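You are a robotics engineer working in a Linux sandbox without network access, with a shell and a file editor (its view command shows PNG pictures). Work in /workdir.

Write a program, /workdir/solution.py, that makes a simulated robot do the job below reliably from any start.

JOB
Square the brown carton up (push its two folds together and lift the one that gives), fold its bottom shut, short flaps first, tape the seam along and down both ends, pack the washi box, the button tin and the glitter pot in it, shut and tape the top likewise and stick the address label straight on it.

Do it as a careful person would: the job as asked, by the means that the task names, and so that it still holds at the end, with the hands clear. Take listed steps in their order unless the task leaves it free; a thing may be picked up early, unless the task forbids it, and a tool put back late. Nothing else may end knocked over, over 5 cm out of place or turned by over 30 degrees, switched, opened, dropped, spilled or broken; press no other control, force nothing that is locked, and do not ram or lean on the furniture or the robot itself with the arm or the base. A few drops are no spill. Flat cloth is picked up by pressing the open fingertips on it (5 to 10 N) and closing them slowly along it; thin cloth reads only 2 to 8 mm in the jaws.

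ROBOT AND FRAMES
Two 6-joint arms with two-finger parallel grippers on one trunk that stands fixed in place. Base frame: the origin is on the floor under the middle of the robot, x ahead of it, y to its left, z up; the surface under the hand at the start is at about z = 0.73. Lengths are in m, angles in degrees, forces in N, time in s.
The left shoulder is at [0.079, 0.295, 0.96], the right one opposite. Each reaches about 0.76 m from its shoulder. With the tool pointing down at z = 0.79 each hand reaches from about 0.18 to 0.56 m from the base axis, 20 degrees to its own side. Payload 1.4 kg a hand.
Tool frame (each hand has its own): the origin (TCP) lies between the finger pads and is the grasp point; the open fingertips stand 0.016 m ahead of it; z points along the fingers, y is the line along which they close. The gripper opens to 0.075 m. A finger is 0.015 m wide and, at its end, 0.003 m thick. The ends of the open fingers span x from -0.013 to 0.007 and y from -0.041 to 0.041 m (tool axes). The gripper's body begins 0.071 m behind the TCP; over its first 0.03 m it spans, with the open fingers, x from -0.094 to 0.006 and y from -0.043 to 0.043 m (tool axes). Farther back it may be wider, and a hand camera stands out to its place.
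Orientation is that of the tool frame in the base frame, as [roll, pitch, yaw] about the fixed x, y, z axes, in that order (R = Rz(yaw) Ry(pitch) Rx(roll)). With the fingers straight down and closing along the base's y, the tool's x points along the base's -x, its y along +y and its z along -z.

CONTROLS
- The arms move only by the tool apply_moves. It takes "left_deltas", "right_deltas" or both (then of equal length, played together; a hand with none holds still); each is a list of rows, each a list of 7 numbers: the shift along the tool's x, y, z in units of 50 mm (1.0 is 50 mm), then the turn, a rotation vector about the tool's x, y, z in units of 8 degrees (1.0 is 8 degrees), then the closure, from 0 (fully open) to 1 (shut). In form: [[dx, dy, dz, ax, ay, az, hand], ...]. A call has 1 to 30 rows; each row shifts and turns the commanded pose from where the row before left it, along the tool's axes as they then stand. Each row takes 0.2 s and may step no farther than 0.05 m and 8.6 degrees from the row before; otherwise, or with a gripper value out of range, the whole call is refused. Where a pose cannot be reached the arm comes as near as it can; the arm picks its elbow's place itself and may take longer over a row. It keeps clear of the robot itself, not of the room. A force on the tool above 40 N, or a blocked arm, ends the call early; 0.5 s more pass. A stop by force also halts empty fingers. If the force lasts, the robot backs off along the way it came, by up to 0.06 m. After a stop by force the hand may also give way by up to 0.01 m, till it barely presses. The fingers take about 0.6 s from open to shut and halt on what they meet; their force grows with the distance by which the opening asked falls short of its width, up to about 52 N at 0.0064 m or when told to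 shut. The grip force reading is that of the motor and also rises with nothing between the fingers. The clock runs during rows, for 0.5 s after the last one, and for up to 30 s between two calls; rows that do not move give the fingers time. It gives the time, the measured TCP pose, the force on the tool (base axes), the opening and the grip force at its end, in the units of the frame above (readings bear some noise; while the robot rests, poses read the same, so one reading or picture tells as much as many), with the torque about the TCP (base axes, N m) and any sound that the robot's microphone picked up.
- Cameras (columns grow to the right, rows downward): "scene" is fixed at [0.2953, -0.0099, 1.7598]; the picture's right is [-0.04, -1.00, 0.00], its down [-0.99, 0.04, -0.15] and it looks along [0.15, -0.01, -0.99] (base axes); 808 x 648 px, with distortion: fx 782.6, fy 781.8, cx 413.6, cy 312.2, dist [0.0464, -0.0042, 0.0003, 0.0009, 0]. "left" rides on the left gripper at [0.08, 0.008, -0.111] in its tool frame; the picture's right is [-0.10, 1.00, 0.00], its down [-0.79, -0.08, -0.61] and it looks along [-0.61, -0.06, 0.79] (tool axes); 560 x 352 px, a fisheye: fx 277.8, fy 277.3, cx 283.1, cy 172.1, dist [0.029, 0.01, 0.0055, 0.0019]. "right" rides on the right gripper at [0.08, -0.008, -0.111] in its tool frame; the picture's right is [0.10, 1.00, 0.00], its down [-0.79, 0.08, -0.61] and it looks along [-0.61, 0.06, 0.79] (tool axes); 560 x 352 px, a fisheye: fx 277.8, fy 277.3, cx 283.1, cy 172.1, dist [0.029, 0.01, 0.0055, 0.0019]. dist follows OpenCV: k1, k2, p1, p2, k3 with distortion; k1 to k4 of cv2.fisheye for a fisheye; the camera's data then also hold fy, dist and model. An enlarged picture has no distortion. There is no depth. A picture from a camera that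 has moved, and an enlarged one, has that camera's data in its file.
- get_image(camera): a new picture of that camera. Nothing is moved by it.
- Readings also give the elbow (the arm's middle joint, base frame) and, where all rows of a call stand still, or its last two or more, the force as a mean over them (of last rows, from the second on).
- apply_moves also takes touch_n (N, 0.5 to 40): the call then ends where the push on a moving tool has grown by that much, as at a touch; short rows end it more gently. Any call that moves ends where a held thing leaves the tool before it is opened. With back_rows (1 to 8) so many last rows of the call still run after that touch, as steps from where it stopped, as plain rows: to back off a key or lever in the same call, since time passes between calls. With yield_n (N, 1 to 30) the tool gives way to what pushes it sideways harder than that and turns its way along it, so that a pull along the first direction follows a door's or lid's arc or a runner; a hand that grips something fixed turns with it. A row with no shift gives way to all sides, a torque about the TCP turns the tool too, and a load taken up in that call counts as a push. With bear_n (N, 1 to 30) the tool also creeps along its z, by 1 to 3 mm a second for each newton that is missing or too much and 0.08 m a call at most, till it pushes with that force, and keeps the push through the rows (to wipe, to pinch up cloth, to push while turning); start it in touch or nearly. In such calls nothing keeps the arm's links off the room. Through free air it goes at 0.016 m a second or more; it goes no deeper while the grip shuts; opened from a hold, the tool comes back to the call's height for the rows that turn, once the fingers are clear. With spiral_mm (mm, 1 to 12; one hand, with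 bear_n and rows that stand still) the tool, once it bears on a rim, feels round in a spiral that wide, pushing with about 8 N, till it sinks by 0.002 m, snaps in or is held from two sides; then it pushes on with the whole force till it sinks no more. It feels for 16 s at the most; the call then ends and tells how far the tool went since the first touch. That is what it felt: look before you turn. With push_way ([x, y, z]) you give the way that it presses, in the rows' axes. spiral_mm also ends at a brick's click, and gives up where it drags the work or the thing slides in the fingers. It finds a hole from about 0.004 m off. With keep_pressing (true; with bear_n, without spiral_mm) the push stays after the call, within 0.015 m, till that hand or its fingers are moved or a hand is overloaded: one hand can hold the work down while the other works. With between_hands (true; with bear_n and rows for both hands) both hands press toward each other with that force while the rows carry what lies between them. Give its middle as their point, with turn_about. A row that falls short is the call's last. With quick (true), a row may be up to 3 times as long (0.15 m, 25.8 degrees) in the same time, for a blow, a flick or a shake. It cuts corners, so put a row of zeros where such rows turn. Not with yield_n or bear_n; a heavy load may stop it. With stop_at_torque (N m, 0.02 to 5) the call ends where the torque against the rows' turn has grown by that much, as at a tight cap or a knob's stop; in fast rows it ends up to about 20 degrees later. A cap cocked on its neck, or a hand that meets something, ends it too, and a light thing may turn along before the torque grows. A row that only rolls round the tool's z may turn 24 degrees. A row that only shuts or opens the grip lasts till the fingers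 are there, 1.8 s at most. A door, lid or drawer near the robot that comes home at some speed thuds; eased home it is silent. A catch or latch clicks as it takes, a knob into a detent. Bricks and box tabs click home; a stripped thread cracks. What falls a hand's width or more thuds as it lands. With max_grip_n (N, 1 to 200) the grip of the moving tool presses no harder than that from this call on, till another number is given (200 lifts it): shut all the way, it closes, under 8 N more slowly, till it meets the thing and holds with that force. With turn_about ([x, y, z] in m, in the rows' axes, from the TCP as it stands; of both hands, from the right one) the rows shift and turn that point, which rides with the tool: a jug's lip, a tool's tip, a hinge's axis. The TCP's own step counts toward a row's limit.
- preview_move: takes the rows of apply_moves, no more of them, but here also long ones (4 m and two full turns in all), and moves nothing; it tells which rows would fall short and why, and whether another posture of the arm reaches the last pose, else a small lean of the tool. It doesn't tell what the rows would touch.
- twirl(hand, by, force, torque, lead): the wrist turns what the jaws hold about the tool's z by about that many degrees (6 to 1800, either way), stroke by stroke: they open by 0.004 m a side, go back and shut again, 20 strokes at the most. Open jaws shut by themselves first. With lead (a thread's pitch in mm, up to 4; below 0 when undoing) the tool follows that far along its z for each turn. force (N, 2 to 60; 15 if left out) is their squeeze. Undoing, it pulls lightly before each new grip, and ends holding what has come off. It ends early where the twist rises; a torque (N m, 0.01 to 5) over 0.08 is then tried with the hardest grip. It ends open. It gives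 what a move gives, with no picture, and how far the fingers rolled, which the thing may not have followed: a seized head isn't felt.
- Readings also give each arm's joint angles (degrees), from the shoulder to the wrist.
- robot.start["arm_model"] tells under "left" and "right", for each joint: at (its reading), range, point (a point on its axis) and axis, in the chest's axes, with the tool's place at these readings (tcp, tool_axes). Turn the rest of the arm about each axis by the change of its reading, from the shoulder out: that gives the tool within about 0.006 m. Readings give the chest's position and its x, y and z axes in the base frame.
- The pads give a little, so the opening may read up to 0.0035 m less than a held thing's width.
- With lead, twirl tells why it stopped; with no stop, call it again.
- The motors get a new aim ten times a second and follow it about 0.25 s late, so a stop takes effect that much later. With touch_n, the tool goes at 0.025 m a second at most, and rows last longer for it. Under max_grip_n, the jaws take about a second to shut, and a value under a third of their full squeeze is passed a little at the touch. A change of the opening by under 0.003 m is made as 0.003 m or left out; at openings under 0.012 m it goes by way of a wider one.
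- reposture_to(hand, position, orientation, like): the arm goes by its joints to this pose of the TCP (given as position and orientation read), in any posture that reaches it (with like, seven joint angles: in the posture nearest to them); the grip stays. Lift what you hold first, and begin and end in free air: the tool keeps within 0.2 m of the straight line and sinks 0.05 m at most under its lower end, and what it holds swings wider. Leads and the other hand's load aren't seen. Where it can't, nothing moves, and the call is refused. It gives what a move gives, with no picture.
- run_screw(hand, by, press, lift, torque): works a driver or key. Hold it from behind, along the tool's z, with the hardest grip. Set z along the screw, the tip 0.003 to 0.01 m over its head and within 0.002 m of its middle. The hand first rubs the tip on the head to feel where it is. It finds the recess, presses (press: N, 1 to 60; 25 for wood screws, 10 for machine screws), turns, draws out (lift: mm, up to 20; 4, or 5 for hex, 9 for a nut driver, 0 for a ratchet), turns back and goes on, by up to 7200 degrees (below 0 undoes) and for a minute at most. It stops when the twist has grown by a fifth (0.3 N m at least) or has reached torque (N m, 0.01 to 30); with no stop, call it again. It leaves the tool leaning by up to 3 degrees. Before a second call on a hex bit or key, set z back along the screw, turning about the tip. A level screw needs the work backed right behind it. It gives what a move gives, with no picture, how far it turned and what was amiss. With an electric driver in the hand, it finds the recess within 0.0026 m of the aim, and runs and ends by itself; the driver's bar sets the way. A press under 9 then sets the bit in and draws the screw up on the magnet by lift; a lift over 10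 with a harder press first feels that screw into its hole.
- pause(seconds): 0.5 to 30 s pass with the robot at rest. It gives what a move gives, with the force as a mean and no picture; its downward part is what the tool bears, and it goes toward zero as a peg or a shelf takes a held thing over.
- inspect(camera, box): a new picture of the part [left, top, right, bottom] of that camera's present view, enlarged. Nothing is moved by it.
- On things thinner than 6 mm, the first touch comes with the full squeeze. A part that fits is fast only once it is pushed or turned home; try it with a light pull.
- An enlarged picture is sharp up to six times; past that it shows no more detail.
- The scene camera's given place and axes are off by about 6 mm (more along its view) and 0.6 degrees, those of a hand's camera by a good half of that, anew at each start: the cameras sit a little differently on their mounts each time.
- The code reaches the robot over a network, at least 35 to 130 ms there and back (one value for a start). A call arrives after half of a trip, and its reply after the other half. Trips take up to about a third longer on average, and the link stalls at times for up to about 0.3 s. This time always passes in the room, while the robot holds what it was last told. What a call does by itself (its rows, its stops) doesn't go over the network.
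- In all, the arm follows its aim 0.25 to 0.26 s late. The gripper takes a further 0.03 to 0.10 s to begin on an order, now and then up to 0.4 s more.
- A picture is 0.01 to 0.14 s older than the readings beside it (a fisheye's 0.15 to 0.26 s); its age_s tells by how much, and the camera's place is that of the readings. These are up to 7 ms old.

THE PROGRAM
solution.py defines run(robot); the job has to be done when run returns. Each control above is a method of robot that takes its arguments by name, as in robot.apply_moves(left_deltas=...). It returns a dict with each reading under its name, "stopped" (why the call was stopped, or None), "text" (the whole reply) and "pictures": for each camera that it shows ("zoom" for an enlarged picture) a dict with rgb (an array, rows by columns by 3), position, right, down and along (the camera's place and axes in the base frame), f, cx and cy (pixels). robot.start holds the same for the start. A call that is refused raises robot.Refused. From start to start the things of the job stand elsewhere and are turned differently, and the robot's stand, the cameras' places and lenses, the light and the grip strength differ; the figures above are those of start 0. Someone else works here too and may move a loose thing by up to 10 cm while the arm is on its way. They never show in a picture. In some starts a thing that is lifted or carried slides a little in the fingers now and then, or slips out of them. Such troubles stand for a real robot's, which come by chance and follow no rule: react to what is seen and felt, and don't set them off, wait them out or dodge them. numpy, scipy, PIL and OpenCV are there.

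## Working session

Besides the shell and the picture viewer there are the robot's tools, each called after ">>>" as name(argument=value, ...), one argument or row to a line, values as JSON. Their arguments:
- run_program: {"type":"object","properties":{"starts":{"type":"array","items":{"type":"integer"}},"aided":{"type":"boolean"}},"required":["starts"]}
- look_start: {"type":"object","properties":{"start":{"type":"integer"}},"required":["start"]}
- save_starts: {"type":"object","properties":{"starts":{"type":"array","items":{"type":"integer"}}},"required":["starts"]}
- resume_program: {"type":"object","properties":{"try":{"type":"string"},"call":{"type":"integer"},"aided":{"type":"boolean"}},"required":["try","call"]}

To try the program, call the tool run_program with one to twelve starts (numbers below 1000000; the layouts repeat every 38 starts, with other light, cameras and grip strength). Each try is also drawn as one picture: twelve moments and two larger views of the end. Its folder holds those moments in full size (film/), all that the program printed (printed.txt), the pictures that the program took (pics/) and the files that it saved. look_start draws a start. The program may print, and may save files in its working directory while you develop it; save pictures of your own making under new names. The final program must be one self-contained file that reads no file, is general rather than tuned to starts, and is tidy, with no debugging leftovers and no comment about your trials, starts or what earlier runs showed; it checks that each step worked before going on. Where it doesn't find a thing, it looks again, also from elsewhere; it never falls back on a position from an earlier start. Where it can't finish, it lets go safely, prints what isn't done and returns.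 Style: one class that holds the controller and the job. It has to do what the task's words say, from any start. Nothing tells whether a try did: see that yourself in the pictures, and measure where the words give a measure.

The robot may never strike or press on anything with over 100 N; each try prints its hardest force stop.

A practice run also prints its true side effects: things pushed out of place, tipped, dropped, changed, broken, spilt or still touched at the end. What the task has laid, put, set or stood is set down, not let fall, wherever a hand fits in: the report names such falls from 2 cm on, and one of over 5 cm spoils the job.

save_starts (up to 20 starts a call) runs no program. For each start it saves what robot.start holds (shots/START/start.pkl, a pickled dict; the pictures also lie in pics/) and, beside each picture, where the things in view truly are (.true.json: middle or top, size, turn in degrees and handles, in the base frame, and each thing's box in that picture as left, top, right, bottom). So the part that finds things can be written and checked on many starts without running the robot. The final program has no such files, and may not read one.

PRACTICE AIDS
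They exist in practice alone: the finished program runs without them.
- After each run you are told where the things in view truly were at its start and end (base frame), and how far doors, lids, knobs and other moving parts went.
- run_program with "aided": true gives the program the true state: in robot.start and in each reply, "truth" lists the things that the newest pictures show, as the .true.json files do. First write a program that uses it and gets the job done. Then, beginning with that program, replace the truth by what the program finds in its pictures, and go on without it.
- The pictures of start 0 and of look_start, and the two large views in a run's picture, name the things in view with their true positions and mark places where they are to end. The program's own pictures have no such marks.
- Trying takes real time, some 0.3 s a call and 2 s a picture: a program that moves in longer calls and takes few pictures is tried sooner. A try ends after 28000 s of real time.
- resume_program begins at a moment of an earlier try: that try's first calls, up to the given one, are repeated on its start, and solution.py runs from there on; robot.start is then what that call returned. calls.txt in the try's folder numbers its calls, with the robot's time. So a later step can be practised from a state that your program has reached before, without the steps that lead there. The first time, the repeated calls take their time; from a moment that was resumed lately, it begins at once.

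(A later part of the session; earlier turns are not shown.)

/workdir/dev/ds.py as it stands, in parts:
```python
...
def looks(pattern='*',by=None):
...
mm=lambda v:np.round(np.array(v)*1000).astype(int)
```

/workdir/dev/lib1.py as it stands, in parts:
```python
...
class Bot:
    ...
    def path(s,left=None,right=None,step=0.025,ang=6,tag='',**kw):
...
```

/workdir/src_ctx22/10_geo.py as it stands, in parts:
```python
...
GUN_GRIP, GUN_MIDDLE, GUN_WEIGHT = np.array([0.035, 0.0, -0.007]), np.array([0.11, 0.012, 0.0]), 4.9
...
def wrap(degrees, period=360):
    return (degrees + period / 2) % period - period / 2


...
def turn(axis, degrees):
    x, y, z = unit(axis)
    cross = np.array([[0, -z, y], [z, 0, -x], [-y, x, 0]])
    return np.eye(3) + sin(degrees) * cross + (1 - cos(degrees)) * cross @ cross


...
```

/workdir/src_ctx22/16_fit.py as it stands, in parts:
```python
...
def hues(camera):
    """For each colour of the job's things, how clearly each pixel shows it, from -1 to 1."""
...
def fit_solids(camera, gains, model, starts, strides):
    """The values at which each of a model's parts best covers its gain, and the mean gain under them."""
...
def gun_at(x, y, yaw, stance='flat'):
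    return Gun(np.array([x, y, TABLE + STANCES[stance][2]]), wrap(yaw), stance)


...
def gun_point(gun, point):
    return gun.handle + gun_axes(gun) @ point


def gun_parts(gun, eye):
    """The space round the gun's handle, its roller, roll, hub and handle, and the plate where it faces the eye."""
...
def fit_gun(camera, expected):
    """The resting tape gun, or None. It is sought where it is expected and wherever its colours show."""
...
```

```bash
cd /workdir && cat dev/ds.py dev/bg.py; cat dev/mk2.sh; dev/lg2 146_start232 20 45 200
```

```text
# dataset access: for d in looks('076*','find_carton'): d['camera'] (developed), d['T'] (truth by name)
import sys,glob,pickle,os,json,time
sys.path.insert(0,'/workdir/dev');import cam
from PIL import Image
for _f in sorted(glob.glob('/workdir/src/1*.py')): exec(open(_f).read())
np.set_printoptions(precision=3,suppress=True,linewidth=200)
def records(run):
    f=open(run+'/looks.pkl','rb');R=[]
    try:
        while True: R.append(pickle.load(f))
    except EOFError: pass
    P=sorted(glob.glob(run+'/*.png'),key=lambda p:int(os.path.basename(p).split('_')[0]))
    for d,p in zip(R,P[len(P)-len(R):]): d['file']=p;d['run']=os.path.basename(run);d['T']={t['name']:t for t in d['truth'] or []};d['name']=d['run'].replace('_start','/')+':'+str(d['n'])
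    return R
def looks(pattern='*',by=None):
    for run in sorted(glob.glob('/workdir/data/'+pattern)):
        R=records(run);W={}
        for d in R:
            if by and not any(b in list(dict.fromkeys(d['by']))[:2] for b in by.split()): continue
            k=d['cam']
            if k not in W: W[k]=(d.get('wood') or {}).get(k)
            if W[k] is None: W[k]=table_tint(cam.load(R[0]['file'] if k=='scene' else f'{run}/000_{k}.png'))
            c=cam.load(d['file']);c['position']=c['position']-(d.get('eye_error') if k=='scene' and d.get('eye_error') is not None else 0);c['tints']=tints(c['rgb'])-W[k];d['camera']=c
            yield d
def draw(c,parts,color=(0,255,0),im=None):
    im=c['rgb'].copy() if im is None else im
    for p in parts: cv2.polylines(im,[cv2.convexHull((project(c,p)*16).astype(np.int32))],True,color,1,cv2.LINE_AA,4)
    return im
def crop(im,c,parts,pad=25):
    u=project(c,np.vstack(parts));m=(u.min(0)+u.max(0))/2;h=(u.max(0)-u.min(0)).max()/2+pad
    return cv2.getRectSubPix(im,(int(2*h),int(2*h)),tuple(map(float,m)))
def show(ims,cols=5,w=380,names=None):
    ims=[cv2.resize(i,(w,int(w*i.shape[0]/i.shape[1])),interpolation=cv2.INTER_AREA) for i in ims];h=max(i.shape[0] for i in ims)
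    W=np.zeros((h*((len(ims)+cols-1)//cols),w*cols,3),np.uint8)
    for k,i in enumerate(ims):
        if names: cv2.putText(i,names[k],(2,12),0,0.42,(255,255,0))
        W[k//cols*h:k//cols*h+i.shape[0],k%cols*w:k%cols*w+w]=i
    Image.fromarray(W).save('/workdir/tmp/m.png')
def true_rim(T,z):
    c=[];ref=T['brown carton inside']['top'] if 'brown carton inside' in T else None
    if 'brown carton inside' in T: t=T['brown carton inside'];c=[(np.array(t['top']),t['yaw'])]
    W={n:np.array(t['centre']) for n,t in T.items() if n=='brown carton' or n.startswith('brown') and(n.endswith('wall') or n.endswith('flap'))}
    if ref is None: ref=np.mean(list(W.values()),0)
    for n,t in T.items():
        if n=='brown carton': yaw=t['yaw'];d=0.0817*turn(Z,yaw)@Y
        elif n.startswith('brown') and n.endswith('wall'):
            v=np.array(t['centre'])-t['pivot'];yaw=np.degrees(np.arctan2(v[1],v[0]));d=turn(Z,yaw)@Y*(0.0817 if 'back' in n else 0.1117);yaw+=0 if 'back' in n else 90
        else: continue
        c.append((min((np.array(t['centre'])+k*d for k in(1,-1)),key=lambda p:np.linalg.norm((p-ref)[:2])),yaw))
    if not c: return np.full(3,np.nan),np.nan
    return np.r_[np.mean([p for p,_ in c],0)[:2],z],wrap(c[0][1]+90,180)
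def overlay(c,parts,col=(0,255,0),im=None):
    im=c['rgb'].copy() if im is None else im;im[cv2.morphologyEx(render(c,parts),cv2.MORPH_GRADIENT,np.ones((2,2)))>0]=col;return im
def board(d):
    t=d['all']['address label'];return [cuboid(np.r_[t['centre'][:2],MAT]+turn(Z,t['yaw'])@[0,-0.072,0],t['yaw'],(.2,.35,.006))]
def shot(s,k='scene'):
    c=cam.load(f'/workdir/shots/{s}/pics/000_{k}.png');c['tints']=tints(c['rgb'])-table_tint(c)
    return c,{t['name']:t for q in('left','right','scene') for t in json.load(open(f'/workdir/shots/{s}/pics/000_{q}.true.json'))['things']},{t['name'] for t in json.load(open(f'/workdir/shots/{s}/pics/000_{k}.true.json'))['things']}
def states(run):
    f=open(glob.glob(f'/workdir/runs/{run}/state.pkl')[0],'rb');R={}
    try:
        while True: n,d,r=pickle.load(f);d['now']=r;R[n]=d
    except EOFError: pass
    return R
def rpose(r,h): return np.array(r[h+'_position']),Rotation.from_euler('xyz',r[h+'_orientation'],degrees=True).as_matrix()
mm=lambda v:np.round(np.array(v)*1000).astype(int)
# benchmark of the gun fit: bg.py PATTERN
exec(open('/workdir/dev/ds.py').read())
from multiprocessing import Pool
def one(run):
    out=[]
    for k,d in enumerate((d for d in looks(run) if {'sight_gun','find_gun','grip_gun'}&set(d['by']))):
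        t=d['T'].get('red tape gun');g=d['gun'];e=gun_at(*g[0][:2],g[1])
        if t and 'handles' in t and np.linalg.norm(t['handles'][0]-e.handle)<.03 and k%3: continue
        t0=time.time();r=fit_gun(d['camera'],e);c=d['camera']
        err=mm(r.handle-t['handles'][0]) if r and t and 'handles' in t else None
        bad=err is None and (r or t) or err is not None and (np.abs(err).max()>22 or abs(wrap(r.yaw-t['yaw']))>7 or abs(abs(STANCES[r.stance][0])-t.get('tilt',0))>30)
        out.append((d['name'],r and r.stance,err,r and t and round(wrap(r.yaw-t['yaw']),1),t and t.get('tilt',0),time.time()-t0,(overlay(c,gun_parts(r,c['position'])) if r else c['rgb']) if bad else None))
    return out
R=sum(Pool(2).map(one,[os.path.basename(p) for p in sorted(glob.glob('/workdir/data/'+sys.argv[1]))],1),[])
G=[r for r in R if r[-1] is None and r[2] is not None];print(len(R),len(G),'mm',np.percentile([np.hypot(*r[2][:2]) for r in G],[50,90,99]),'deg',np.percentile([abs(r[3]) for r in G],[50,90,99]),'s',np.mean([r[5] for r in R]))
B=[r for r in R if r[-1] is not None]
for r in B: print(*r[:5],end='; ')
print('\nodd ok:',[(r[0],r[1]) for r in G if r[1]!='flat'][:int(os.environ.get('N',20))])
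if B: show([r[-1] for r in B[:16]],4,350,[r[0] for r in B])
#!/bin/bash
cd /workdir; cat src/[1-8]*.py dev/wrap.py - > solution.py; python3 dev/dry2.py
20 29 travel:mo r [433 -629 867] e [-6 4 -1] [1 1 0] F [1 -2 1] o 75 m 21 
21 pause 0.5
22 get_image right
gun flat [463 -597] -11 err [23 -26 0] 7 0
23 32 rise:li r [440 -635 886] e [1 -2 1] [-1 -1 0] F [-5 6 -1] o 75 m 17 
wall 2 B [0,0,0,0] T [0,?,0,0] [0.452,-0.243,0.813] -67.0 0
24 34 travel:sw r [503 -602 887] e [-1 3 2] [0 0 2] F [-5 5 -1] o 75 m 26 
25 35 travel:mo r [503 -602 868] e [-1 3 1] [1 0 1] F [3 -2 2] o 75 m 32 
26 pause 0.5
27 get_image right
gun flat [472 -605] -13 err [32 -34 0] 5 0
28 38 rise:li r [507 -605 886] e [3 -1 0] [0 -1 0] F [-2 0 -2] o 75 m 26 
29 39 travel:sw r [516 -614 890] e [4 0 4] [0 -1 1] F [-7 5 -2] o 75 m 16 
30 40 travel:mo r [509 -610 819] e [-4 4 1] [1 1 1] F [1 0 1] o 75 m 35 
31 41 grip_gun:tr r [514 -615 819] e [2 0 1] [0 0 0] F [-7 4 0] o 75 m 35 
32 get_image right
gun flat [472 -604] -12 err [32 -33 0] 6 0
33 45 grip_gun:mo r [536 -608 771] e [24 4 34] [3 -7 0] F [-9 0 36] o 75 m 47 
34 46 grip_gun:gr r [559 -609 788] e [46 4 50] [3 -12 1] F [0 -1 12] o 8 m 47 stopped in row 1 (right hand): the force on the tool passed its limit at 48 N (the readings are from after the stop); the 
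35 48 grip_gun:gr r [568 -603 794] e [9 5 6] [1 -2 1] F [-5 5 13] o 75 m 44 
trouble moving the tape gun stopped in row 1 (right hand): the force on the tool passed its limit 
recover
36 48 recover:li r [557 -609 833] e [-2 0 -15] [0 1 0] F [0 -1 -2] o 75 m 33 
37 50 rise:li r [559 -608 874] e [0 0 -13] [0 1 0] F [-4 3 -1] o 75 m 22 
38 54 park:sw r [10 -596 1050] e [2 -1 10] [0 3 1] F [0 -2 2] o 75 m 32 
39 reposture_to clock: 54.5 left_position: [0.2719, 0.2888, 1.0534] left_orientation: [-179.6, 35.5, 177.8] left_contact_force: [0.9, -1.1, -0.6] left_moment: [-0.02,
40 reposture_to clock: 55.3 left_position: [0.2719, 0.2891, 1.0534] left_orientation: [-179.7, 35.5, 177.5] left_contact_force: [0.1, -1.3, -1.2] left_moment: [0.0, -
41 59 travel:sw r [512 -614 888] e [-1 -2 2] [0 -1 -1] F [-7 5 -1] o 75 m 16 
42 60 travel:mo r [508 -610 865] e [-5 3 -3] [1 1 0] F [6 -5 0] o 75 m 22 
43 pause 0.5
44 get_image right
gun flat [535 -648] -10 err [44 -32 0] 4 0
45 64 rise:li r [516 -617 889] e [4 -4 4] [-1 -1 0] F [-6 6 -2] o 75 m 16 
```

```bash
cd /workdir && ls data | wc -l && ls data | cut -c1-3 | sort | uniq -c | tr '\n' ' ' && cat dev/wrap.py | head -150
```

```text
177
      2 076       6 077       6 081       1 082       1 083       1 084       6 085       6 086       6 087       4 088       4 089       3 090       3 091       1 092       1 093       1 094       1 095       1 096       8 097       1 099       1 101       1 102       1 103       1 104      10 105       1 107       1 108       1 109       1 110       1 111      12 112       1 115       1 116       1 117       1 118       1 119       1 120       1 121       1 122       1 123       1 124       1 125       1 126       1 127       1 128       1 129       1 130      12 131       2 133       8 135      12 136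       1 137      12 138       1 139       1 140       1 141       1 142       1 143       1 144       1 145      12 146       1 hov 
# ---------------------------------------------------------------- dev
import pickle, glob, copy
np.set_printoptions(precision=3,suppress=True,linewidth=220)
Gun.__reduce__=Block.__reduce__=lambda g:(tuple,(list(g),))
class Proxy:
    def __init__(s,robot,dev): s._r=robot;s._d=dev;s.start=robot.start;s.Refused=robot.Refused
    def __getattr__(s,k):
        f=getattr(s._r,k)
        def call(**kw):
            r=f(**kw);s._d.n+=1;s._d.after(k,kw,r);s._d.save();return r
        return call
SKIP={'robot','now','f','sf','n','start'}
class Dev(Packer):
    aided=True
    def __init__(s,robot,run=None,call=0,old=False):
        s.n=call;ME[:]=[s];s._lf=open('looks.pkl','wb');s.f=open('log.txt','w');s.sf=open('state.pkl','wb');s.truth={};s.watch=True
        for t in robot.start.get('truth',[]): s.truth[t['name']]=t
        Packer.__init__(s,Proxy(robot,s))
        if run:
            f=open(glob.glob(f'/workdir/runs/{run}/state.pkl')[0],'rb');now=s.truth
            if 1:
                try:
                    while True:
                        n,d,r=pickle.load(f)
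                        if n==call: s.__dict__.update(d);st=r
                except EOFError: pass
            if hasattr(s,'things'): s.things={n:Block(*q) for n,q in s.things.items()}
            for k in('gun','gun_rest','gun_home'):
                g=getattr(s,k,None)
                if g: setattr(s,k,gun_at(*g[0][:2],*g[1:]))
            s.truth.update(now if type(robot).__name__!='Fake' else {})
            if type(robot).__name__=='Fake': robot.set(s.aim);s.now=dict(robot.r)
    def save(s):
        pickle.dump((s.n,{k:({n:tuple(q) for n,q in v.items()} if k=='things' else v) for k,v in s.__dict__.items() if k not in SKIP and not k.startswith('_') and not callable(v)},{k:v for k,v in s.now.items() if k not in('pictures','text','truth','arm_model')}),s.sf);s.sf.flush()
    def log(s,*a): print(*a,file=s.f,flush=True)
    def after(s,name,kw,r):
        for t in r.get('truth',[]): s.truth[t['name']]=t
        s._last=r.get('truth',[])
        if name in('get_image','inspect') and not s.fake(): s.note(name,kw,r)
        if name=='reposture_to': return s.log(f'{s.n:3d} {name}',r['text'][:150].replace('\n',' '))
        if name!='apply_moves': return s.log(f'{s.n:3d} {name}',*[v for v in kw.values()])
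        import sys
        f=sys._getframe(2)
        while f.f_code.co_name in('play','move','swing','shift','grip','trim','through','lift'): last=f.f_code.co_name;f=f.f_back
        s.now=r
        for h in HANDS:
            if h+'_deltas' not in kw: continue
            p,R=s.pose(h);t=p+R@s.pivot[h];a=s.goal[h]
            s.log(f"{s.n:3d} {r['clock']:.0f} {f.f_code.co_name[:9]}:{last[:2]} {h[0]}",np.round(t*1000).astype(int),'e',np.round((t-a[0]-a[1]@s.pivot[h])*1000).astype(int),np.round(turn_vector(R@a[1].T)).astype(int),'F',np.round(r[h+'_contact_force']).astype(int),'o',round(r[h+'_opening']*1000),'m',round(margin(h,*s.aim[h])),r['stopped'] or '',*[f'{k[:70]}:{str(v)[:90]}' for k,v in r.items() if k not in('stopped','text','clock','truth','pictures','arm_model') and not k.startswith(('left_','right_','chest')) and 'allow' not in k and 'so far' not in k])
        if s.watch and 'truth' in r: s.angles()
    def angles(s):
        T=s.truth;n=lambda k:round(T.get('brown carton '+k,{}).get('now',-999));t=T.get('brown carton',{})
        line=' '.join(map(str,['      wall',n('left wall'),'B',[n(k+' bottom flap') for k in('left','right','front','back')],'T',[n(k+' top flap') for k in('left','right','front','back')],T.get('brown carton inside',{}).get('top'),t.get('yaw'),t.get('tilt')])).replace(', ',',')
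        if line!=getattr(s,'_line',''): s.log(line);s._line=line
    def fake(s): return type(s.robot._r).__name__=='Fake'
    def note(s,name,kw,r):
        import sys
        f=sys._getframe(2);names=[]
        while f and len(names)<6: names.append(f.f_code.co_name);f=f.f_back
        names=[n for n in names if n not in('look','glance','call','after','<lambda>','views','search')]
        pickle.dump(dict(n=s.n,by=names,cam=kw.get('camera'),kind=name,truth=r.get('truth'),all=copy.deepcopy(s.truth),pose={h:s.pose(h) for h in HANDS},opening={h:s.now[h+'_opening'] for h in HANDS},
            **{k:getattr(s,k,None) for k in('middle','yaw','place','gun','level','flaps','hold','wood','eye_error','label')},things={n:tuple(q) for n,q in s.things.items()}),s._lf);s._lf.flush()
    def true_rim(s,z):
        c=[];T={t['name']:t for t in s._last};ref=s.truth['brown carton inside']['top'] if 'brown carton inside' in T else None
        if 'brown carton inside' in T: t=T['brown carton inside'];c=[(np.array(t['top']),t['yaw'])]
        W={n:np.array(t['centre']) for n,t in T.items() if n=='brown carton' or n.startswith('brown') and(n.endswith('wall') or n.endswith('flap'))}
        if ref is None: ref=np.mean(list(W.values()),0)
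        for n,t in T.items():
            if n=='brown carton': yaw=t['yaw'];d=0.0817*turn(Z,yaw)@Y
            elif n.startswith('brown') and n.endswith('wall'):
                v=np.array(t['centre'])-t['pivot'];yaw=np.degrees(np.arctan2(v[1],v[0]));d=turn(Z,yaw)@Y*(0.0817 if 'back' in n else 0.1117);yaw+=0 if 'back' in n else 90
            else: continue
            c.append((min((np.array(t['centre'])+k*d for k in(1,-1)),key=lambda p:np.linalg.norm((p-ref)[:2])),yaw))
        if not c:
            for n,t in T.items():
                if n.endswith('flap') and('front' in n or 'back' in n) and t['pivot'][2]>z-0.02:
                    v=np.array(t['centre'])-t['pivot'];d=unit(v*[1,1,0]);c.append((np.array(t['pivot'])+0.0817*d,np.degrees(np.arctan2(d[1],d[0]))+90))
        y0=c[0][1];return np.r_[np.mean([p for p,_ in c],0)[:2],z],wrap(y0+np.mean([wrap(y-y0,180) for _,y in c])+90,180)
    def seen(s): return {t['name']:t for t in getattr(s,'_last',[])}
    def find_carton(s,*levels):
        if s.fake():
            s.park();c=s.look();first=not hasattr(s,'level');s.level=levels[-1] if levels else s.level;t=s.truth.get('brown carton',{'centre':[.45,-.1],'yaw':-90})
            if s.level==LYING: s.middle,s.yaw=(np.r_[t['centre'][:2],TABLE],t['yaw']+90) if not hasattr(s,'_slid') else (s._slid,0)
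            else: s.middle=np.r_[(s.place if levels==(LYING,UPENDED) else s.things['carton'].top)[:2],s.level]
            s.shear=90;s.flaps=np.array([60,60,60,60.]) if hasattr(s,'_folded') else np.array([60,60,0,0.])*hasattr(s,'_short');s.things['carton']=carton_block(s.middle,s.yaw,s.shear,s.flaps);return c
        c=Packer.find_carton(s,*levels);T=s.seen();e=''
        try:
            if s.level==LYING: t=T['brown carton'];m,y=np.array(t['centre']),t['yaw']+90
            else: m,y=s.true_rim(s.level)
            e=f'err {mm(s.middle-m)[:2]} {wrap(s.yaw-y,180):.1f}'
        except Exception: pass
        s.log('      carton',{LYING:'L',UPENDED:'B',UPRIGHT:'T'}[s.level],mm(s.middle)[:2],round(s.yaw),round(s.shear),s.flaps.astype(int),e);s.angles();return c
    def slide_flat(s,p): Packer.slide_flat(s,p);s._slid=p
    def fold_near_flap_first(s): Packer.fold_near_flap_first(s);s._folded=1
    def turn_over(s,*a): Packer.turn_over(s,*a);s.__dict__.pop('_folded',0);s.__dict__.pop('_short',0)
    def fold_flaps(s): Packer.fold_flaps(s);setattr(s,'_short' if abs(s.yaw)<45 else '_folded',1)
    def slide(s,place,by):
        a=Packer.slide(s,place,by)
        if s.fake(): s.yaw=wrap(s.yaw+a,180)
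        return a
    def calibrate(s):
        Packer.calibrate(s);s.log('      eye',mm(s.eye_error),'edge',s.edge)
        if s.fake(): s.eye_error*=0
    def roll_up_end(s):
        try: return Packer.roll_up_end(s)
        except InterruptedError:
            if s.fake(): return -0.125
            raise
    def insist(s,what,step,*a):
        def st():
            try: step()
            except InterruptedError as e: s.log('      trouble',what,str(e)[:70]);raise
        Packer.insist(s,what,st,*a)
    def half_taped(s):
        COVER.clear();r=Packer.half_taped(s) or s.fake();s.log('      taped',r,COVER,mm(s.track));return r
    def find_label(s):
        if s.fake(): t=s.truth['address label'];s.search=lambda *a:(np.r_[t['centre'][:2],LABEL_HEIGHT],t['yaw'])
        Packer.find_label(s);t=s.seen().get('address label');s.log('      label',mm(s.label[0])[:2],round(s.label[1]),Q,*(('err',mm(s.label[0]-t['centre']),round(wrap(s.label[1]-t['yaw']),1)) if t else ()))
    def find_thing(s,n):
        if s.fake():
            if not hasattr(s,'place'): t=s.truth[n];s.things[n]=Block(np.r_[t['centre'][:2],MAT+GOODS[n][2]],t['yaw'],GOODS[n])
        else: Packer.find_thing(s,n)
    def is_packed(s,n):
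        r=Packer.is_packed(s,n) or s.fake();s.log('      packed',n,r);return r
    def drag(s,h,top,by,*a): s._by=by;s.log('      drag',h,mm(top),mm(by),*a);Packer.drag(s,h,top,by,*a)
    def draw_near(s,name,*a):
        s.log('      draw near',name,mm(s.things[name].top),round(s.things[name].yaw));Packer.draw_near(s,name,*a)
        if s.fake(): t=s.things[name];s.things[name]=s.resting(t,t.top+.7*s._by);print('draw',name,mm(s.things[name].top))
    def plan_label(s,*a):
        r=Packer.plan_label(s,*a);t=(r[0][0],*map(int,r[0][1:]),mm(r[1])[:2],np.round(r[2]));s.log('      label plan',*t)
        if s.fake(): print('label',*t)
        return r
    def recover(s): s.log('      recover');Packer.recover(s)
    def go(s,*steps):
        try:
            for k in steps: getattr(s,k)() if isinstance(k,str) else k()
            s.park()
        except (RuntimeError,InterruptedError) as e: print('STOP',str(e)[:100]);s.recover()
        except Exception as e:
            import traceback;s.log(traceback.format_exc());print('CRASH',repr(e)[:150],traceback.extract_tb(e.__traceback__)[-1][1:3])
    def onward(s,first):
        A='prepare open_carton close_bottom turn_carton_over pack_goods close_top stick_label put_gun_back'.split();return A[A.index(first):]
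def resume(robot,cases,cls=None):
    """cases: {(run, call): steps(b)}; picks the one whose time agrees with the start."""
    def off(k): return abs(float([l for l in open(f'/workdir/runs/{k[0]}/calls.txt') if l.split()[0]==str(k[1])][0].split()[1])-robot.start['clock'])
    import os
    k=list(cases)[int(os.environ.get('K',0))] if type(robot).__name__=='Fake' else min(cases,key=off)
    b=(cls or Dev)(robot,*k);v=cases[k];b.go(*(v.split() if isinstance(v,str) else v(b)))
mm=lambda v:np.round(np.array(v)*1000).astype(int)
```

```bash
cd /workdir && cat > dev/g6.py <<'E'
exec(open('/workdir/dev/ds.py').read())
from multiprocessing import Pool
def gains_of(c):
    seen=hues(c);orange, red = (np.maximum(seen[hue], seen['hidden']) for hue in ('orange', 'red'))
    return [-0.5 * np.maximum(red, 0), 0.2 * np.maximum(orange, seen['grey']), 0.7 * np.maximum(orange, red - 1),0.5 * np.maximum(red, orange - 1), red, 0.3 * seen['grey'] - 0.1]
def one(run):
    out=[]
    for d in looks(run,'grip_gun'):
        if d['by'][0]!='grip_gun': continue
        t=d['T'].get('red tape gun');g=d['gun'];e=gun_at(*g[0][:2],g[1]);c=d['camera'];r=fit_gun(c,e)
        if not r or r.stance!='flat' or not t or 'handles' not in t: continue
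        G=gains_of(c);eye=c['position'];Rg=turn(Z,r.yaw)
        def g4(x,y,yaw,s): q=gun_at(x,y,yaw);m=gun_point(q,GUN_MIDDLE*.7);return q._replace(handle=q.handle+s*(m-eye))
        v,sh=fit_solids(c,G,lambda *v:gun_parts(g4(*v),eye),[(*r.handle[:2],r.yaw,s) for s in(-.1,0,.1)],(.004,.004,2,.06))
        r4=g4(*v)
        def p6(x,y,yaw,s,a,b,pts=None):
            q=g4(x,y,yaw,s);m=gun_point(q,GUN_MIDDLE*.7);R=Rotation.from_rotvec(Rg@[a,b,0],degrees=True).as_matrix()
            return [m+(p-m)@R.T for p in (gun_parts(q,eye) if pts is None else [gun_point(q,pts)])]
        w=np.r_[v,0,0]
        for _ in range(2): w,sh6=fit_solids(c,G,p6,[w],(.003,.003,2,.04,5,5))
        P3,P4,P6=gun_point(r,GUN_GRIP),gun_point(r4,GUN_GRIP),p6(*w,GUN_GRIP)[0]
        # the true shift of the hand is the read one, turned by the tilt
        tcp=d['pose']['right'][0];R=Rotation.from_rotvec(Rg@[w[4],w[5],0],degrees=True).as_matrix();P7=tcp+R.T@(P6-tcp)
        carry=(d['pose']['right'][1][:,0]@Rg[:,0])<0
        out.append((d['name'],'C' if carry else 'T',mm((r.handle-t['handles'][0])@Rg)[:2],mm((P3-P4)@Rg),mm((P3-P6)@Rg),mm((P3-P7)@Rg),np.round(w[4:]).astype(int),round(wrap(r.yaw-t['yaw'])),round(wrap(r4.yaw-t['yaw']))))
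    return out
R=sum(Pool(2).map(one,[os.path.basename(p) for a in sys.argv[1:] for p in sorted(glob.glob('/workdir/data/'+a))],1),[])
pickle.dump(R,open('/workdir/tmp/g6.pkl','wb'))
seen=set()
for r in R:
    k=(r[0].split(':')[0],r[1])
    if k not in seen or r[1]=='C' and (k,2) not in seen:
        seen.add((k,2) if k in seen else k);print(*r)
E
export OMP_NUM_THREADS=1; time python3 dev/g6.py '146*'
```

```text
146/230:32 C [10 -5] [-11  -1   5] [-17  -1   9] [-15  -5   9] [-3 -1] 3 3
146/230:218 T [ 3 -8] [-1  0  3] [0 0 4] [-5  0  4] [0 3] 2 2
146/230:750 C [ 8 -5] [-26  -1  12] [-39  -1  23] [-33 -12  24] [-6 -4] 3 2
146/231:32 C [ 3 -2] [-15  -1  14] [-21  -1  19] [-17  -6  19] [-3 -2] -1 -1
146/231:199 T [7 3] [ 1  0 14] [ 1  0 14] [ 1  0 14] [0 0] -2 -1
146/231:765 C [-4  0] [-21   0  18] [-24   0  19] [-24  -7  19] [-4  0] 0 0
146/232:32 C [ 38 -26] [ 1  0 -1] [-1  1  9] [ 11 -15   6] [-10  -8] 6 6
146/232:52 C [ 63 -30] [ 6  1 -4] [21  5 -8] [ 26 -11  -8] [-12  -4] 9 8
146/232:370 T [  7 -15] [ 1 -1 10] [ 4 -1 15] [-5  0 17] [0 6] 4 4
146/233:32 C [16 -1] [ 6  0 -5] [ 3 -1 -1] [ 5  1 -1] [ 1 -1] -2 -2
146/233:200 T [ 6 -5] [0 1 5] [1 1 2] [-6  0  3] [-1  5] -4 -4
146/233:741 C [22 -1] [ 8  0 -5] [6 0 0] [ 9  1 -1] [ 1 -2] -2 -2
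146/234:28 C [ -9 -12] [-15  -2  11] [-17  -1  13] [-16 -11  11] [-6 -1] 2 2
146/234:193 T [-1 -4] [0 0 0] [-1 -1  1] [1 1 1] [ 1 -1] 2 2
146/234:757 C [-21  -9] [-21  -2  18] [-23  -1  18] [-24  -9  17] [-5  1] 3 2
146/235:32 C [19 -1] [-5  0  2] [-5  0  2] [-5  0  2] [0 0] -2 -2
146/235:226 T [ 3 -2] [-1  1  6] [0 2 7] [-6 -1  7] [-2  4] -3 -4
146/235:806 C [21  0] [-4  0  3] [-13   0  10] [-10  -4  10] [-2 -2] -1 -2
146/236:33 C [ 5 -4] [-17  -1  10] [-28  -2  17] [-24  -6  18] [-3 -2] -1 -1
146/236:206 T [ 8 -3] [0 0 7] [0 0 7] [0 0 7] [0 0] -2 -2
146/236:741 C [ 6 -4] [-14  -1   9] [-25  -1  18] [-19  -8  19] [-4 -3] 0 -1
146/237:32 C [ 43 -15] [19  1 -7] [13  1 -5] [15 -6 -5] [-5 -2] 3 3
146/237:47 C [ 35 -15] [ 9  1 -4] [-1 -1 13] [ 13 -11  11] [-7 -9] 2 2
146/237:291 T [-2 -7] [ 0  0 12] [ 2  1 10] [-9  0 12] [-1  7] 0 0
146/238:33 C [-6 -1] [-12  -1  10] [-12  -1   9] [-13   0   9] [0 0] 1 1
146/238:205 T [17  3] [ 0  0 -4] [ 0  0 -4] [ 0  0 -4] [0 0] -1 -1
146/238:773 C [7 0] [-5  0  3] [-7  0  4] [-6  0  4] [0 0] 2 2
146/239:33 C [ 9 -1] [-16  -1  11] [-16  -1  11] [-16  -1  11] [0 0] 0 0
146/239:197 T [ 8 -1] [ 1  0 11] [ 1  1 12] [-3  0 12] [0 3] -2 -2
146/239:923 C [17 -2] [-7  0  4] [-9  0  6] [-9 -1  6] [ 0 -1] 0 0
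146/240:32 C [ 2 -4] [-13  -1  14] [-18  -1  16] [-19  -6  15] [-3  1] 1 1
146/240:297 T [7 7] [ 4 -1 15] [ 4 -1 16] [ 4  1 16] [ 1 -1] 1 2
146/240:854 C [ 1 -1] [-22  -1  18] [-24   0  19] [-24  -7  18] [-4  0] 1 1
146/241:32 C [ 0 -2] [-15   0  12] [-11   0   8] [-14  -1   8] [-1  2] 2 2
146/241:203 T [16  9] [0 0 0] [0 0 1] [-1  1  2] [1 1] 1 1
146/241:817 C [14  2] [-8  0  6] [-16   0  11] [-13  -5  11] [-3 -2] 3 3
real	1m35.971s
user	2m39.342s
sys	0m0.433s
```

```bash
cd /workdir && tail -42 runs/146_start232/log.txt | cut -c1-260; cat src/40_carton.py | head -150
```

```text
470 801 grip_gun:mo r [ 439 -631  743] e [4 8 6] [ 1 -1 -1] F [-3  2  7] o 75 m 16 
471 802 grip_gun:gr r [ 443 -635  742] e [8 4 5] [ 0 -2  0] F [ 0 -5  7] o 22 m 16 
472 804 take_gun:sh r [ 439 -639  783] e [ 5  0 -4] [ 0 -1  0] F [ 0 -1 -7] o 22 m 16 
473 809 skim:mo r [ 517 -363  811] e [-2 13 27] [ 6  0 -2] F [ 5 -4 -4] o 22 m 37 
474 810 roll_up_e:mo r [ 522 -362  880] e [ 6  0 27] [ 3 -2 -1] F [ 2 -1 -6] o 22 m 38 
475 811 roll_up_e:tr r [ 513 -353  864] e [-3  8 11] [2 0 0] F [ 4 -3 -4] o 22 m 41 
476 814 roll:mo r [ 515 -326  867] e [10  2 14] [ 0 -4  2] F [  4 -14  -4] o 23 m 34  heard:rip, rip
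477 816 roll:mo r [ 511 -326  898] e [ 9  3 11] [ 0 -3  2] F [  4 -10  -8] o 23 m 33  heard:rip
      wall 92 B [97,91,90,90] T [0,0,1,0] [0.477,-0.204,0.901] 103.0 90
478 817 roll:mo r [ 465 -273  935] e [-38  65  38] [13  5  4] F [-4  4 -6] o 22 m 35  heard:rip
      wall 92 B [97,91,90,90] T [0,0,1,0] [0.478,-0.204,0.901] 103.0 90
479 819 roll:mo r [ 503 -297  948] e [-6  4 13] [2 0 1] F [ 1  0 -7] o 22 m 47 
480 821 roll:mo r [ 486 -297  915] e [-23   4  -4] [1 4 1] F [-1  0 -2] o 22 m 49 
481 822 roll:mo r [ 485 -289  912] e [-32  19   2] [4 5 1] F [-5  2  0] o 22 m 48 
482 823 roll:mo r [ 492 -291  912] e [-31  20   2] [4 5 2] F [-6  3 -2] o 22 m 48  heard:rip
483 824 roll:mo r [ 499 -296  912] e [-28  20   2] [4 5 1] F [-6  3 -1] o 22 m 48 
484 825 roll:mo r [ 504 -303  913] e [-25  18   2] [4 4 1] F [-5  4 -2] o 22 m 48 
485 826 roll:mo r [ 506 -310  913] e [-23  16   2] [4 4 1] F [-5  3 -3] o 22 m 47 
486 828 roll:mo r [ 486 -262  914] e [-27  13   3] [3 4 2] F [ 4 -3  3] o 22 m 52  heard:rip, rip
487 830 roll:mo r [ 477 -231  915] e [-27  11   4] [3 4 2] F [ 5 -2  3] o 22 m 56  heard:rip
488 831 roll:mo r [ 468 -198  916] e [-29  12   6] [2 4 2] F [ 4 -3  4] o 22 m 60  heard:rip
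489 833 roll:mo r [ 463 -169  917] e [-27   7   7] [2 4 2] F [ 4 -1  3] o 22 m 63  heard:rip
490 836 tape_half:mo r [ 482 -232 1032] e [-2 -7 21] [ 1  0 -1] F [-5  2 -8] o 22 m 57  heard:snap
491 839 tape_half:mo r [ 509 -363  792] e [-11  13   8] [2 2 0] F [-1  0 -1] o 22 m 40 
492 844 skim:mo r [ 445 -626  796] e [ 8  7 14] [ 3 -3  1] F [-4  6 -4] o 22 m 14 
493 845 lay_gun:tr r [ 436 -628  785] e [-1  5  3] [ 2  0 -1] F [ 0  0 -2] o 22 m 14 
494 847 lay_gun:mo r [ 439 -627  748] e [2 6 6] [ 2 -1 -1] F [ 0 -1 -1] o 22 m 14 
495 848 lay_gun:mo r [ 440 -628  742] e [3 6 5] [ 2 -1 -1] F [-3  4  5] o 22 m 14 
496 850 lay_gun:gr r [ 435 -615  743] e [-2 18  6] [5 0 0] F [-5  4 10] o 74 m 14 
497 851 lay_gun:sh r [ 435 -636  851] e [-2 -2 -6] [ 1  0 -1] F [ 1  0 -2] o 75 m 14 
498 853 tape_half:li l [ 466 -133 1017] e [ 6 -3  6] [-1 -2  0] F [-7  5 -4] o 75 m 8 
      wall 92 B [97,91,90,90] T [0,0,1,0] [0.477,-0.203,0.901] 103.0 90
499 856 park:sw l [ 283  286 1039] e [ 3 -3 -1] [ 0 -1 -1] F [0 0 3] o 75 m 25 
499 856 park:sw r [   6 -601 1039] e [-2 -6 -1] [ 5 -3 -1] F [ 0 -3  2] o 75 m 32 
500 inspect scene [134, 167, 655, 609]
      carton B [ 478 -202] 14 92 [90 90 90 88] err [1 2] 0.6
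501 863 travel:sw r [ 498 -428 1006] e [-18 -68  37] [  3  -4 -17] F [-7  3 -5] o 75 m 3  right hand out of reach, approached as far as the arm can:row 24 (row 24: joint 4 at its end (1 is at the shoulder); short by 0.033 m and 8.0 degree
      recover
502 864 recover:li r [ 501 -431 1063] e [ 3 -2 -2] [0 1 1] F [ 2 -1 -1] o 75 m 4 
503 869 park:sw r [   3 -594 1050] e [-5  1 10] [2 2 2] F [-1 -2  3] o 75 m 32 
504 reposture_to clock: 869.7 left_position: [0.2726, 0.2882, 1.0534] left_orientation: [-179.5, 35.5, 177.3] left_contact_force: [-0.9, 0.3, -3.0] left_moment: [-0.05
505 reposture_to clock: 870.5 left_position: [0.2726, 0.2877, 1.0535] left_orientation: [-179.6, 35.6, 177.0] left_contact_force: [0.8, -1.0, -0.5] left_moment: [-0.05

    # The carton

    def plant(self, hand):
        """Lowers the fingertips in small steps till they lag behind their aim or bear on something."""
        least, free = np.inf, self.now[hand + '_contact_force'][2]
        for _ in range(16):
            self.shift(**{hand: -0.003 * Z})
            lag = self.lag(hand)[2]
            if lag - least > 0.004 or self.now[hand + '_contact_force'][2] > min(free, 4) + 13:
                return self.tip_of(hand)[2]
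            least = min(least, lag + 0.001)
        raise InterruptedError('the fingertips met nothing')

    def fork(self):
        """Parts the right hand's fingers: the outer one is to push the fold, the inner one keeps it from climbing."""
        self.closure['right'], self.pivot['right'] = 1 - FORK / SPAN, FINGERTIP * Z - FORK / 2 * Y

    def catch_fold(self, spot, along):
        """Pushes the right hand's fingertip from a spot against the fold. False where it passes over it."""
        axes = self.goal['right'][1]
        self.move(right=[self.reaching('right', spot - 0.01 * along + up * Z, axes) for up in (0.03, 0)])
        for _ in range(2):
            self.shift(right=0.005 * along)
            self.trim('right')
        slack = (self.tip_of('left') - self.tip_of('right')) @ along - 2 * (HALF_LENGTH + HALF_WIDTH)
        for step in (slack + 0.035, 0.01, 0.01, 0.01, 0.01, 0.01):
            self.shift(0.005, right=step * along)
            if self.lag('right') @ along < -0.015:
                return True
        return False

    def raise_fold(self, along, most):
        """Presses the folds together and lifts the right one.

        Returns 0 where the carton has opened, 1 where it stayed flat and -1 where the finger slipped over it."""
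        def station(angle, force):
            raised = start['right'] + 0.16 * ((1 - cos(angle)) * along + (sin(angle) - sin(2)) * Z)
            return {'left': (*tip(start['left'], self.goal['left'][1]), -0.75 * force * along),
                    'right': (*self.reaching('right', raised, self.goal['right'][1]), force * along)}

        start = {hand: self.tip_of(hand) - self.lag(hand) * Z for hand in HANDS}
        for angle, force in ((2, 10), (5, 12), (8, 0.8 * most), (9, most), (14, 16), (22, 13), (32, 9), (45, 5)):
            start['left'][2] += np.clip((self.now['left_contact_force'][2] - 11) / 4000, -0.001, 0.003)
            self.move(0.008, 3, **station(angle, force))
            apart = (self.lag('left') - self.lag('right')) @ along
            if apart < -0.03 and angle > 14:
                raise InterruptedError('the finger slipped off the half open carton')
            if not -0.03 < apart < 0.015:
                self.through([station(lower, 0) for lower in np.linspace(angle, 8, 3)], 0.012)
                return np.sign(apart)
        return 0

    def slide_flat(self, place):
        """Draws the flat carton to a place under two fingertips."""
        def station(middle, yaw, up):
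            points = {hand: middle + turn(Z, yaw) @ [-0.03, along, up] for hand, along in (('left', 0.04), ('right', -0.19))}
            return {hand: tip(point, leaning(hand, 12, np.interp(point[0], [0.24, 0.33], [-8, 18]))) for hand, point in points.items()}

        middle, yaw = self.middle, self.yaw
        self.closure.update(left=SHUT, right=SHUT)
        self.swing(**station(middle, yaw, 0.16))
        self.move(**station(middle, yaw, 0.035))
        self.trim(*HANDS)
        self.move(**station(middle, yaw, 0.022))
        depth = {hand: self.plant(hand) - TABLE for hand in HANDS}
        self.move(0.012, **{hand: [(*station(middle + (place - middle) * part, yaw * (1 - part), depth[hand])[hand], -9 * Z)
                                   for part in (0, 0.33, 0.67, 1)] for hand in HANDS})
        self.shift(0.012, **{hand: -self.lag(hand) * [1, 1, 0] for hand in HANDS})
        self.lift(0.12, *HANDS)

    def stop_fold(self, gap):
        """Plants the left fingertips a gap away from the carton's left fold. Returns how far across the carton they stand.

        Fingertips that meet the table early lean less than is read, so they also lie farther out."""
        def pose(across, lean, forward, roll, up=0):
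            return tip(self.at(across, HALF_LENGTH + gap, up), leaning('left', lean, forward, self.yaw) @ turn(Z, roll))

        def room(stance):
            position, axes = pose(*stance)
            tube = distance(balls(position, axes, SHUT), Block(self.at(0, gap, 0.16), self.yaw, (0.256, 0.23))) - HAND_BALLS[:, 3]
            free = min(clearance(position + aside * Y, axes, self.others('carton'), SHUT) + aside / 2 for aside in (0, 0.02))
            return (min(free, tube[6:].min() + 0.015, (margin('left', position, axes) - 3) / 300, 0.018)
                    - abs(np.subtract(stance, (0, 32, 8, 0))) @ [0.04, 1e-4, 1e-4, 1e-4])

        stance = max(product((0, -0.025, 0.025), (24, 32, 40), (8, 20, 32), (0, -15, -30)), key=room)
        self.closure['left'] = SHUT
        self.swing(left=pose(*stance, 0.16))
        self.move(left=pose(*stance, 0.028))
        self.trim('left')
        self.shift(left=-0.01 * Z)
        self.misread['left'] = np.clip(self.plant('left') - TABLE - 0.004, -0.014, 0.014) * (0.85 * Z - 0.6 * Y)
        return stance[0]

    def open_tube(self, across):
        """Opens the flat carton half way, trying the fold at several heights. Returns where its lower right fold is."""
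        spot, along, axes = self.at(across, -0.289, 0), turn(Z, self.yaw) @ Y, leaning('right', 20, 0, self.yaw)
        self.closure['right'] = SHUT
        self.swing(right=tip(spot + 0.16 * Z, axes))
        self.move(right=tip(spot + 0.028 * Z, axes))
        self.trim('right')
        self.shift(right=-0.014 * Z)
        table = self.plant('right')
        self.misread['right'] = np.clip(table - TABLE, -0.01, 0.01) * 0.85 * Z
        spot[2] = table + 0.012 + 0.16 * sin(self.shear - 5) * (self.shear > 9)
        self.lift(0.04, 'right')
        self.fork()
        step = -0.0025
        for attempt in range(8):
            higher = self.raise_fold(along, min(19 + 2 * attempt, 25)) if self.catch_fold(spot, along) else -1
            if not higher:
                return self.tip_of('right') - self.lag('right') - 0.16 * sin(45) * (Z - along)
            step = step if higher * step > 0 else higher * max(0.7 * abs(step), 0.001)
            spot[2] += step
        raise InterruptedError('the carton did not open')

    def square_up(self, gap):
        """Opens the carton into a tube and bends it past square, so that it springs back to nearly square."""
        def wall(angle):
            return 0.16 * (sin(angle) * Z - cos(angle) * along)

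        def corner(angle, squeeze=0, press=0):
            part, lean = (np.interp(angle, [45, 85], ends) for ends in ([1, 0.94], [20, 32]))
            return (*self.reaching('right', hinge + part * wall(angle), leaning('right', lean, 5, self.yaw)),
                    squeeze * along - press * unit(wall(angle)))

        def on_top(angle, press=0, inboard=0.11, up=0):
            return (*tip(flat(hinge) + wall(angle) + inboard * along + (stop[2] + 0.007 + up) * Z, leaning('left', 34, 25, self.yaw)),
                    -press * unit(wall(angle)))

        along, across = turn(Z, self.yaw) @ Y, self.stop_fold(gap)
        stop = self.tip_of('left')
        if self.shear < 20:
            hinge = self.open_tube(across)
        else:
            self.fork()
            hinge = self.at(across, gap - HALF_LENGTH - 0.008, -0.006)
            position, axes, _ = corner(self.shear)
            position = position - (gap + 0.012) * along
            self.swing(right=(position + 0.06 * Z, axes))
            self.trim('right')
            self.move(0.012, right=[(position, axes)] + [corner(angle, 4) for angle in np.linspace(self.shear, 58, 3)])
        self.move(0.012, right=[corner(58, 4), corner(72, 3, 1), corner(85, 1, 4), corner(95, 0, 5)])
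        for _ in range(4):
            if self.now['right_contact_force'][2] < 9:
                hinge[2] -= 0.003
                self.move(right=corner(95, 0, 5))
        away = [(*tip(stop + aside * along + up * Z, self.goal['left'][1]), 0 * Z)
                for aside, up in ((0.01, 0.004), (0.024, 0.012), (0.03, 0.09), (0.05, 0.12))]
        self.move(0.02, left=away + [on_top(95, 0, 0.26, 0.03), on_top(95, up=0.03)])
```

```bash
cd /workdir && cat src/60_pack.py; grep -h "travel:sw r" runs/146*/log.txt | awk '{for(i=1;i<=NF;i++) if($i=="m") print $(i+1)}' | sort -n | uniq -c | head -12 | tr '\n' ' '
```

```text
    # The goods

    def others(self, name=None):
        return [block for other, block in self.things.items() if other != name]

    def grasp(self, thing, yaw, lean):
        """The pose that takes a thing by its sides, the camera toward yaw + 180 and lowered by the lean."""
        length, width, height = thing.size
        offset = [0.45 * (width - length), 0, FINGERTIP * cos(lean) - 0.011 - 0.2 * height]
        return thing.top + turn(Z, yaw) @ offset, leaning('left', 0, lean, yaw)

    def best_grasp(self, hand, name, thing, leans):
        """Worth, yaw and lean of the best way to take a thing. The worth is below zero where there is none."""
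        def worth(yaw, lean):
            position, axes = self.grasp(thing, yaw, lean)
            reach = min(margin(hand, position + up * Z, axes) for up in (0, 0.07)) - 2
            return reach if reach < -8 else min(1.5 * reach, 1000 * clearance(position, axes, blocks) - 5, 20) * (1 - abs(lean) / 150)

        blocks = self.others(name)
        yaws = range(-180, 180, 6) if thing.size[0] == thing.size[1] else (thing.yaw, thing.yaw + 180)
        return max((worth(yaw, lean), yaw, lean) for yaw in yaws for lean in leans)

    def best_reach(self, name, thing):
        """Worth, yaw, lean and hand of the best way to take a thing from afar."""
        return max((*self.best_grasp(hand, name, thing, (20, 29, 36, 42, 47)), hand) for hand in HANDS)

    def take(self, hand, name, yaw, lean):
        """Lifts a thing a little. False where it turns out to lie elsewhere."""
        thing = self.things[name]
        position, axes = self.grasp(thing, yaw, lean)
        self.closure[hand] = OPEN
        self.travel(hand, position + 0.062 * Z, axes)
        self.trim(hand)
        seen = fit_thing(self.glance(hand), name, thing.top, 0.12)
        if not seen:
            raise InterruptedError(f'the {name} is not where it was')
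        if np.linalg.norm(seen.top - thing.top) > 0.025 or abs(wrap(seen.yaw - thing.yaw, 180)) > 12:
            self.things[name] = seen
            return False
        self.move(0.012, **{hand: [(position + seen.top - thing.top + up * Z, axes) for up in (0.045, 0)]})
        self.grip(12, **{hand: SHUT})
        self.taken_from[hand] = self.goal[hand]
        self.shift(0.015, **{hand: 0.07 * Z})
        if min(abs(self.now[hand + '_opening'] - width) for width in GOODS[name]) > 0.007:
            raise InterruptedError(f'the fingers missed the {name}')
        return True

    def travel(self, hand, position, axes):
        """Goes to a pose by way of a height that clears the open carton."""
        self.rise(hand)
        self.swing(**{hand: (np.r_[position[:2], self.ceiling(position)], axes)})
        if self.ceiling(position) > position[2]:
            self.move(**{hand: (position, axes)})

    def rise(self, *hands):
        for hand in hands:
            height = self.ceiling(self.goal[hand][0]) - self.goal[hand][0][2]
            if height > 0:
                self.lift(height, hand)

    def ceiling(self, position):
        near = distance(np.r_[position[:2], TABLE], self.things['carton'])
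        return max(position[2], np.interp(near, [0.1, 0.2], [self.things['carton'].top[2] + 0.07, 0.9]), 0.9)

    def set_down(self, hand, pose):
        """Lowers a held thing from a little above a pose, lets go of it and draws the hand up."""
        self.move(0.015, **{hand: (pose[0] + 0.02 * Z, pose[1])})
        self.trim(hand)
        self.move(0.006, **{hand: (pose[0] - 0.002 * Z, pose[1])})
        self.grip(**{hand: max(1 - (self.now[hand + '_opening'] + 0.013) / SPAN, OPEN)})
        del self.taken_from[hand]
        self.shift(0.015, **{hand: 0.055 * Z})

    def free_spot(self, hand, name, lean):
        """Where a hand at this lean can put a thing so that the right hand can take it for the carton."""
        best = -6, None, None
        for x in self.place[0] + np.arange(-0.05, 0.11, 0.035):
            for y in np.arange(-0.145, -0.04, 0.02):
                for yaw in range(-120, 121, 30):
                    spot = Block(np.array([x, y, TABLE + GOODS[name][2]]), yaw, GOODS[name])
                    position, axes = self.grasp(spot, yaw, lean)
                    worth = min(1.5 * margin(hand, position + 0.07 * Z, axes) - 3, 1.5 * margin(hand, position, axes) - 3,
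                                1000 * clearance(position, axes, self.others(name)) - 5, 25,
                                1000 * min(distance(spot.top, block) for block in self.others(name)) - 500 * spot.size[0] - 15)
                    if worth > best[0]:
                        worth = min(worth, self.best_grasp('right', name, spot, [SLOTS[name][2]])[0])
                        best = max(best, (worth, spot, yaw), key=lambda choice: choice[0])
        return best[1:]

    def bring_near(self, hand, name, yaw, lean):
        """Moves a thing to where the right hand reaches it with the fingers down."""
        spot, turned = self.free_spot(hand, name, lean)
        if spot is None:
            raise RuntimeError(f'there is no room for the {name} beside the carton')
        if self.take(hand, name, yaw, lean):
            position, axes = self.grasp(spot, turned, lean)
            self.travel(hand, position + 0.06 * Z, axes)
            self.set_down(hand, (position, axes))
            self.things[name] = spot

    def drag(self, hand, spot, by, roll, force):
        """Draws a thing along with the fingertips: pressed on a spot of its top, or, with no force, from a spot behind it."""
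        self.closure[hand] = SHUT
        position, axes = pressing(hand, spot, roll)
        self.travel(hand, position + 0.04 * Z, axes)
        self.trim(hand)
        if force:
            self.shift(**{hand: -0.026 * Z})
            depth = spot[2] - self.plant(hand)
            if depth > 0.02:
                raise InterruptedError('the fingertips came down beside the thing')
            spot = spot - depth * Z
        self.move(0.008, **{hand: [(*pressing(hand, spot + part * by, roll), -force * Z) for part in (0, 0.33, 0.67, 1)]})
        self.move(**{hand: (*pressing(hand, spot + by + 0.05 * Z, roll), 0 * Z)})

    def draw_near(self, name):
        """Draws a thing that no hand can take toward where one can, from behind it where the fingers get there."""
        def room(hand, spot, by, roll, _):
            poses = [pressing(hand, spot + part * by, roll) for part in (0, 1)]
            return min(min(margin(hand, *pose) - 3, 1000 * clearance(*pose, blocks, SHUT) - 5,
                           1000 * (balls(*pose, SHUT)[6:, 2].min() - thing.top[2]) - 10) for pose in poses)

        thing, blocks, plans = self.things[name], self.others(name), []
        ends = thing.top + np.outer([-0.5, 0.5], (thing.size[0] - thing.size[1]) * turn(Z, thing.yaw) @ X)
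        for point, way, far in product(np.unique([*ends, thing.top], axis=0), CIRCLE, (0.055, 0.1)):
            lever = np.cross(point - thing.top, way)[2]
            moved = self.resting(thing._replace(yaw=thing.yaw + 1600 * lever), thing.top + (0.85 - 14 * abs(lever)) * far * way)
            free = min(distance(ends + part * far * way, block).min() for block in blocks for part in (0.5, 1)) - thing.size[1] / 2
            if free < 0.01 or moved.top[2] > thing.top[2] or moved.top[0] < self.edge + 0.1:
                continue
            worth = min(self.best_reach(name, moved)[0], 12) - 30 * far - 2 * way[0]
            behind = next(spot for spot in point - np.outer(np.arange(0, 0.2, 0.002), way) if distance(spot, thing) > 0.02)
            for spot, by, force in ((behind - 0.012 * Z, (far + 0.01) * way, 0), (point, far * way, 5)):
                pull = max(product(HANDS, [spot], [by], (-90, 90, 0), [force]), key=lambda pull: min(room(*pull), 5))
                if room(*pull) > 0:
                    plans.append((worth - 1.5 * force - 80 * np.linalg.norm(spot - point), pull))
        if not plans:
            raise RuntimeError(f'the {name} is out of reach')
        self.drag(*max(plans, key=lambda plan: plan[0])[1])

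    def put_in(self, name, yaw):
        """Takes a thing with the right hand and sets it on the carton's floor."""
        across, along, lean = SLOTS[name]

        def over(across, along, up):
            spot = Block(self.at(across, along, 0) * [1, 1, 0] + (FLOOR + GOODS[name][2] + up) * Z, 0, GOODS[name])
            return self.grasp(spot, self.yaw - 90, lean)

        # The hand barely fits: its body passes the flaps' tips first, and then, after a step aside, its camera.
        entry, low = (across / 2, along + (-0.02 if lean else 0.02)), 0.087 - GOODS[name][2]
        if not self.take('right', name, yaw, lean):
            return False
        self.travel('right', *over(*entry, 0.19))
        self.trim('right')
        self.move(0.02, right=over(*entry, low))
        self.move(0.012, right=over(across, along, low))
        self.set_down('right', over(across, along, 0))
        self.move(0.02, right=[over(*entry, 0.08), over(*entry, 0.19)])
        return True

    def is_packed(self, name):
        """Looks for a thing round where it last was, and where it is not there, in the carton and from other sides."""
        def outside(thing):
            return distance(thing.top, self.things['carton']) > 0

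        self.find_carton()
        seen = fit_thing(self.look(self.things[name].top, 0.7), name, self.things[name].top, 0.25)
        if seen and outside(seen):
            self.things[name] = self.resting(seen, seen.top)
            return False
        camera = self.peek('right', self.at(0, 0, -WALL), self.at(0, -0.03, 0.27))
        seen = fit_thing(camera, name, np.r_[self.middle[:2], FLOOR + GOODS[name][2]], HALF_LENGTH, True)
        if seen and not outside(seen):
            return True
        self.find_thing(name)
        return not outside(self.things[name])

    def advance(self, name):
        """Takes a thing one step toward the carton. True where that step has put it in."""
        thing = self.things[name]
        worth, yaw, _ = self.best_grasp('right', name, thing, [SLOTS[name][2]])
        if worth > 3:
            return self.put_in(name, yaw)
        worth, yaw, lean, hand = self.best_reach(name, thing)
        if worth < 1:
            self.draw_near(name)
            self.rise(*HANDS)
            self.find_thing(name)
        else:
            self.bring_near(hand, name, yaw, lean)
        return False

    def pack(self, name):
        for _ in range(16):
            try:
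                self.find_carton()
                if not self.advance(name):
                    self.rise(*HANDS)
                    continue
            except InterruptedError:
                self.recover()
            if self.is_packed(name):
                del self.things[name]
                return
        raise RuntimeError(f'the {name} is not in the carton')
      1 and       6 2      13 3      20 4      16 5      16 6      18 7       8 8      16 9      14 10       6 11       7 12 
```

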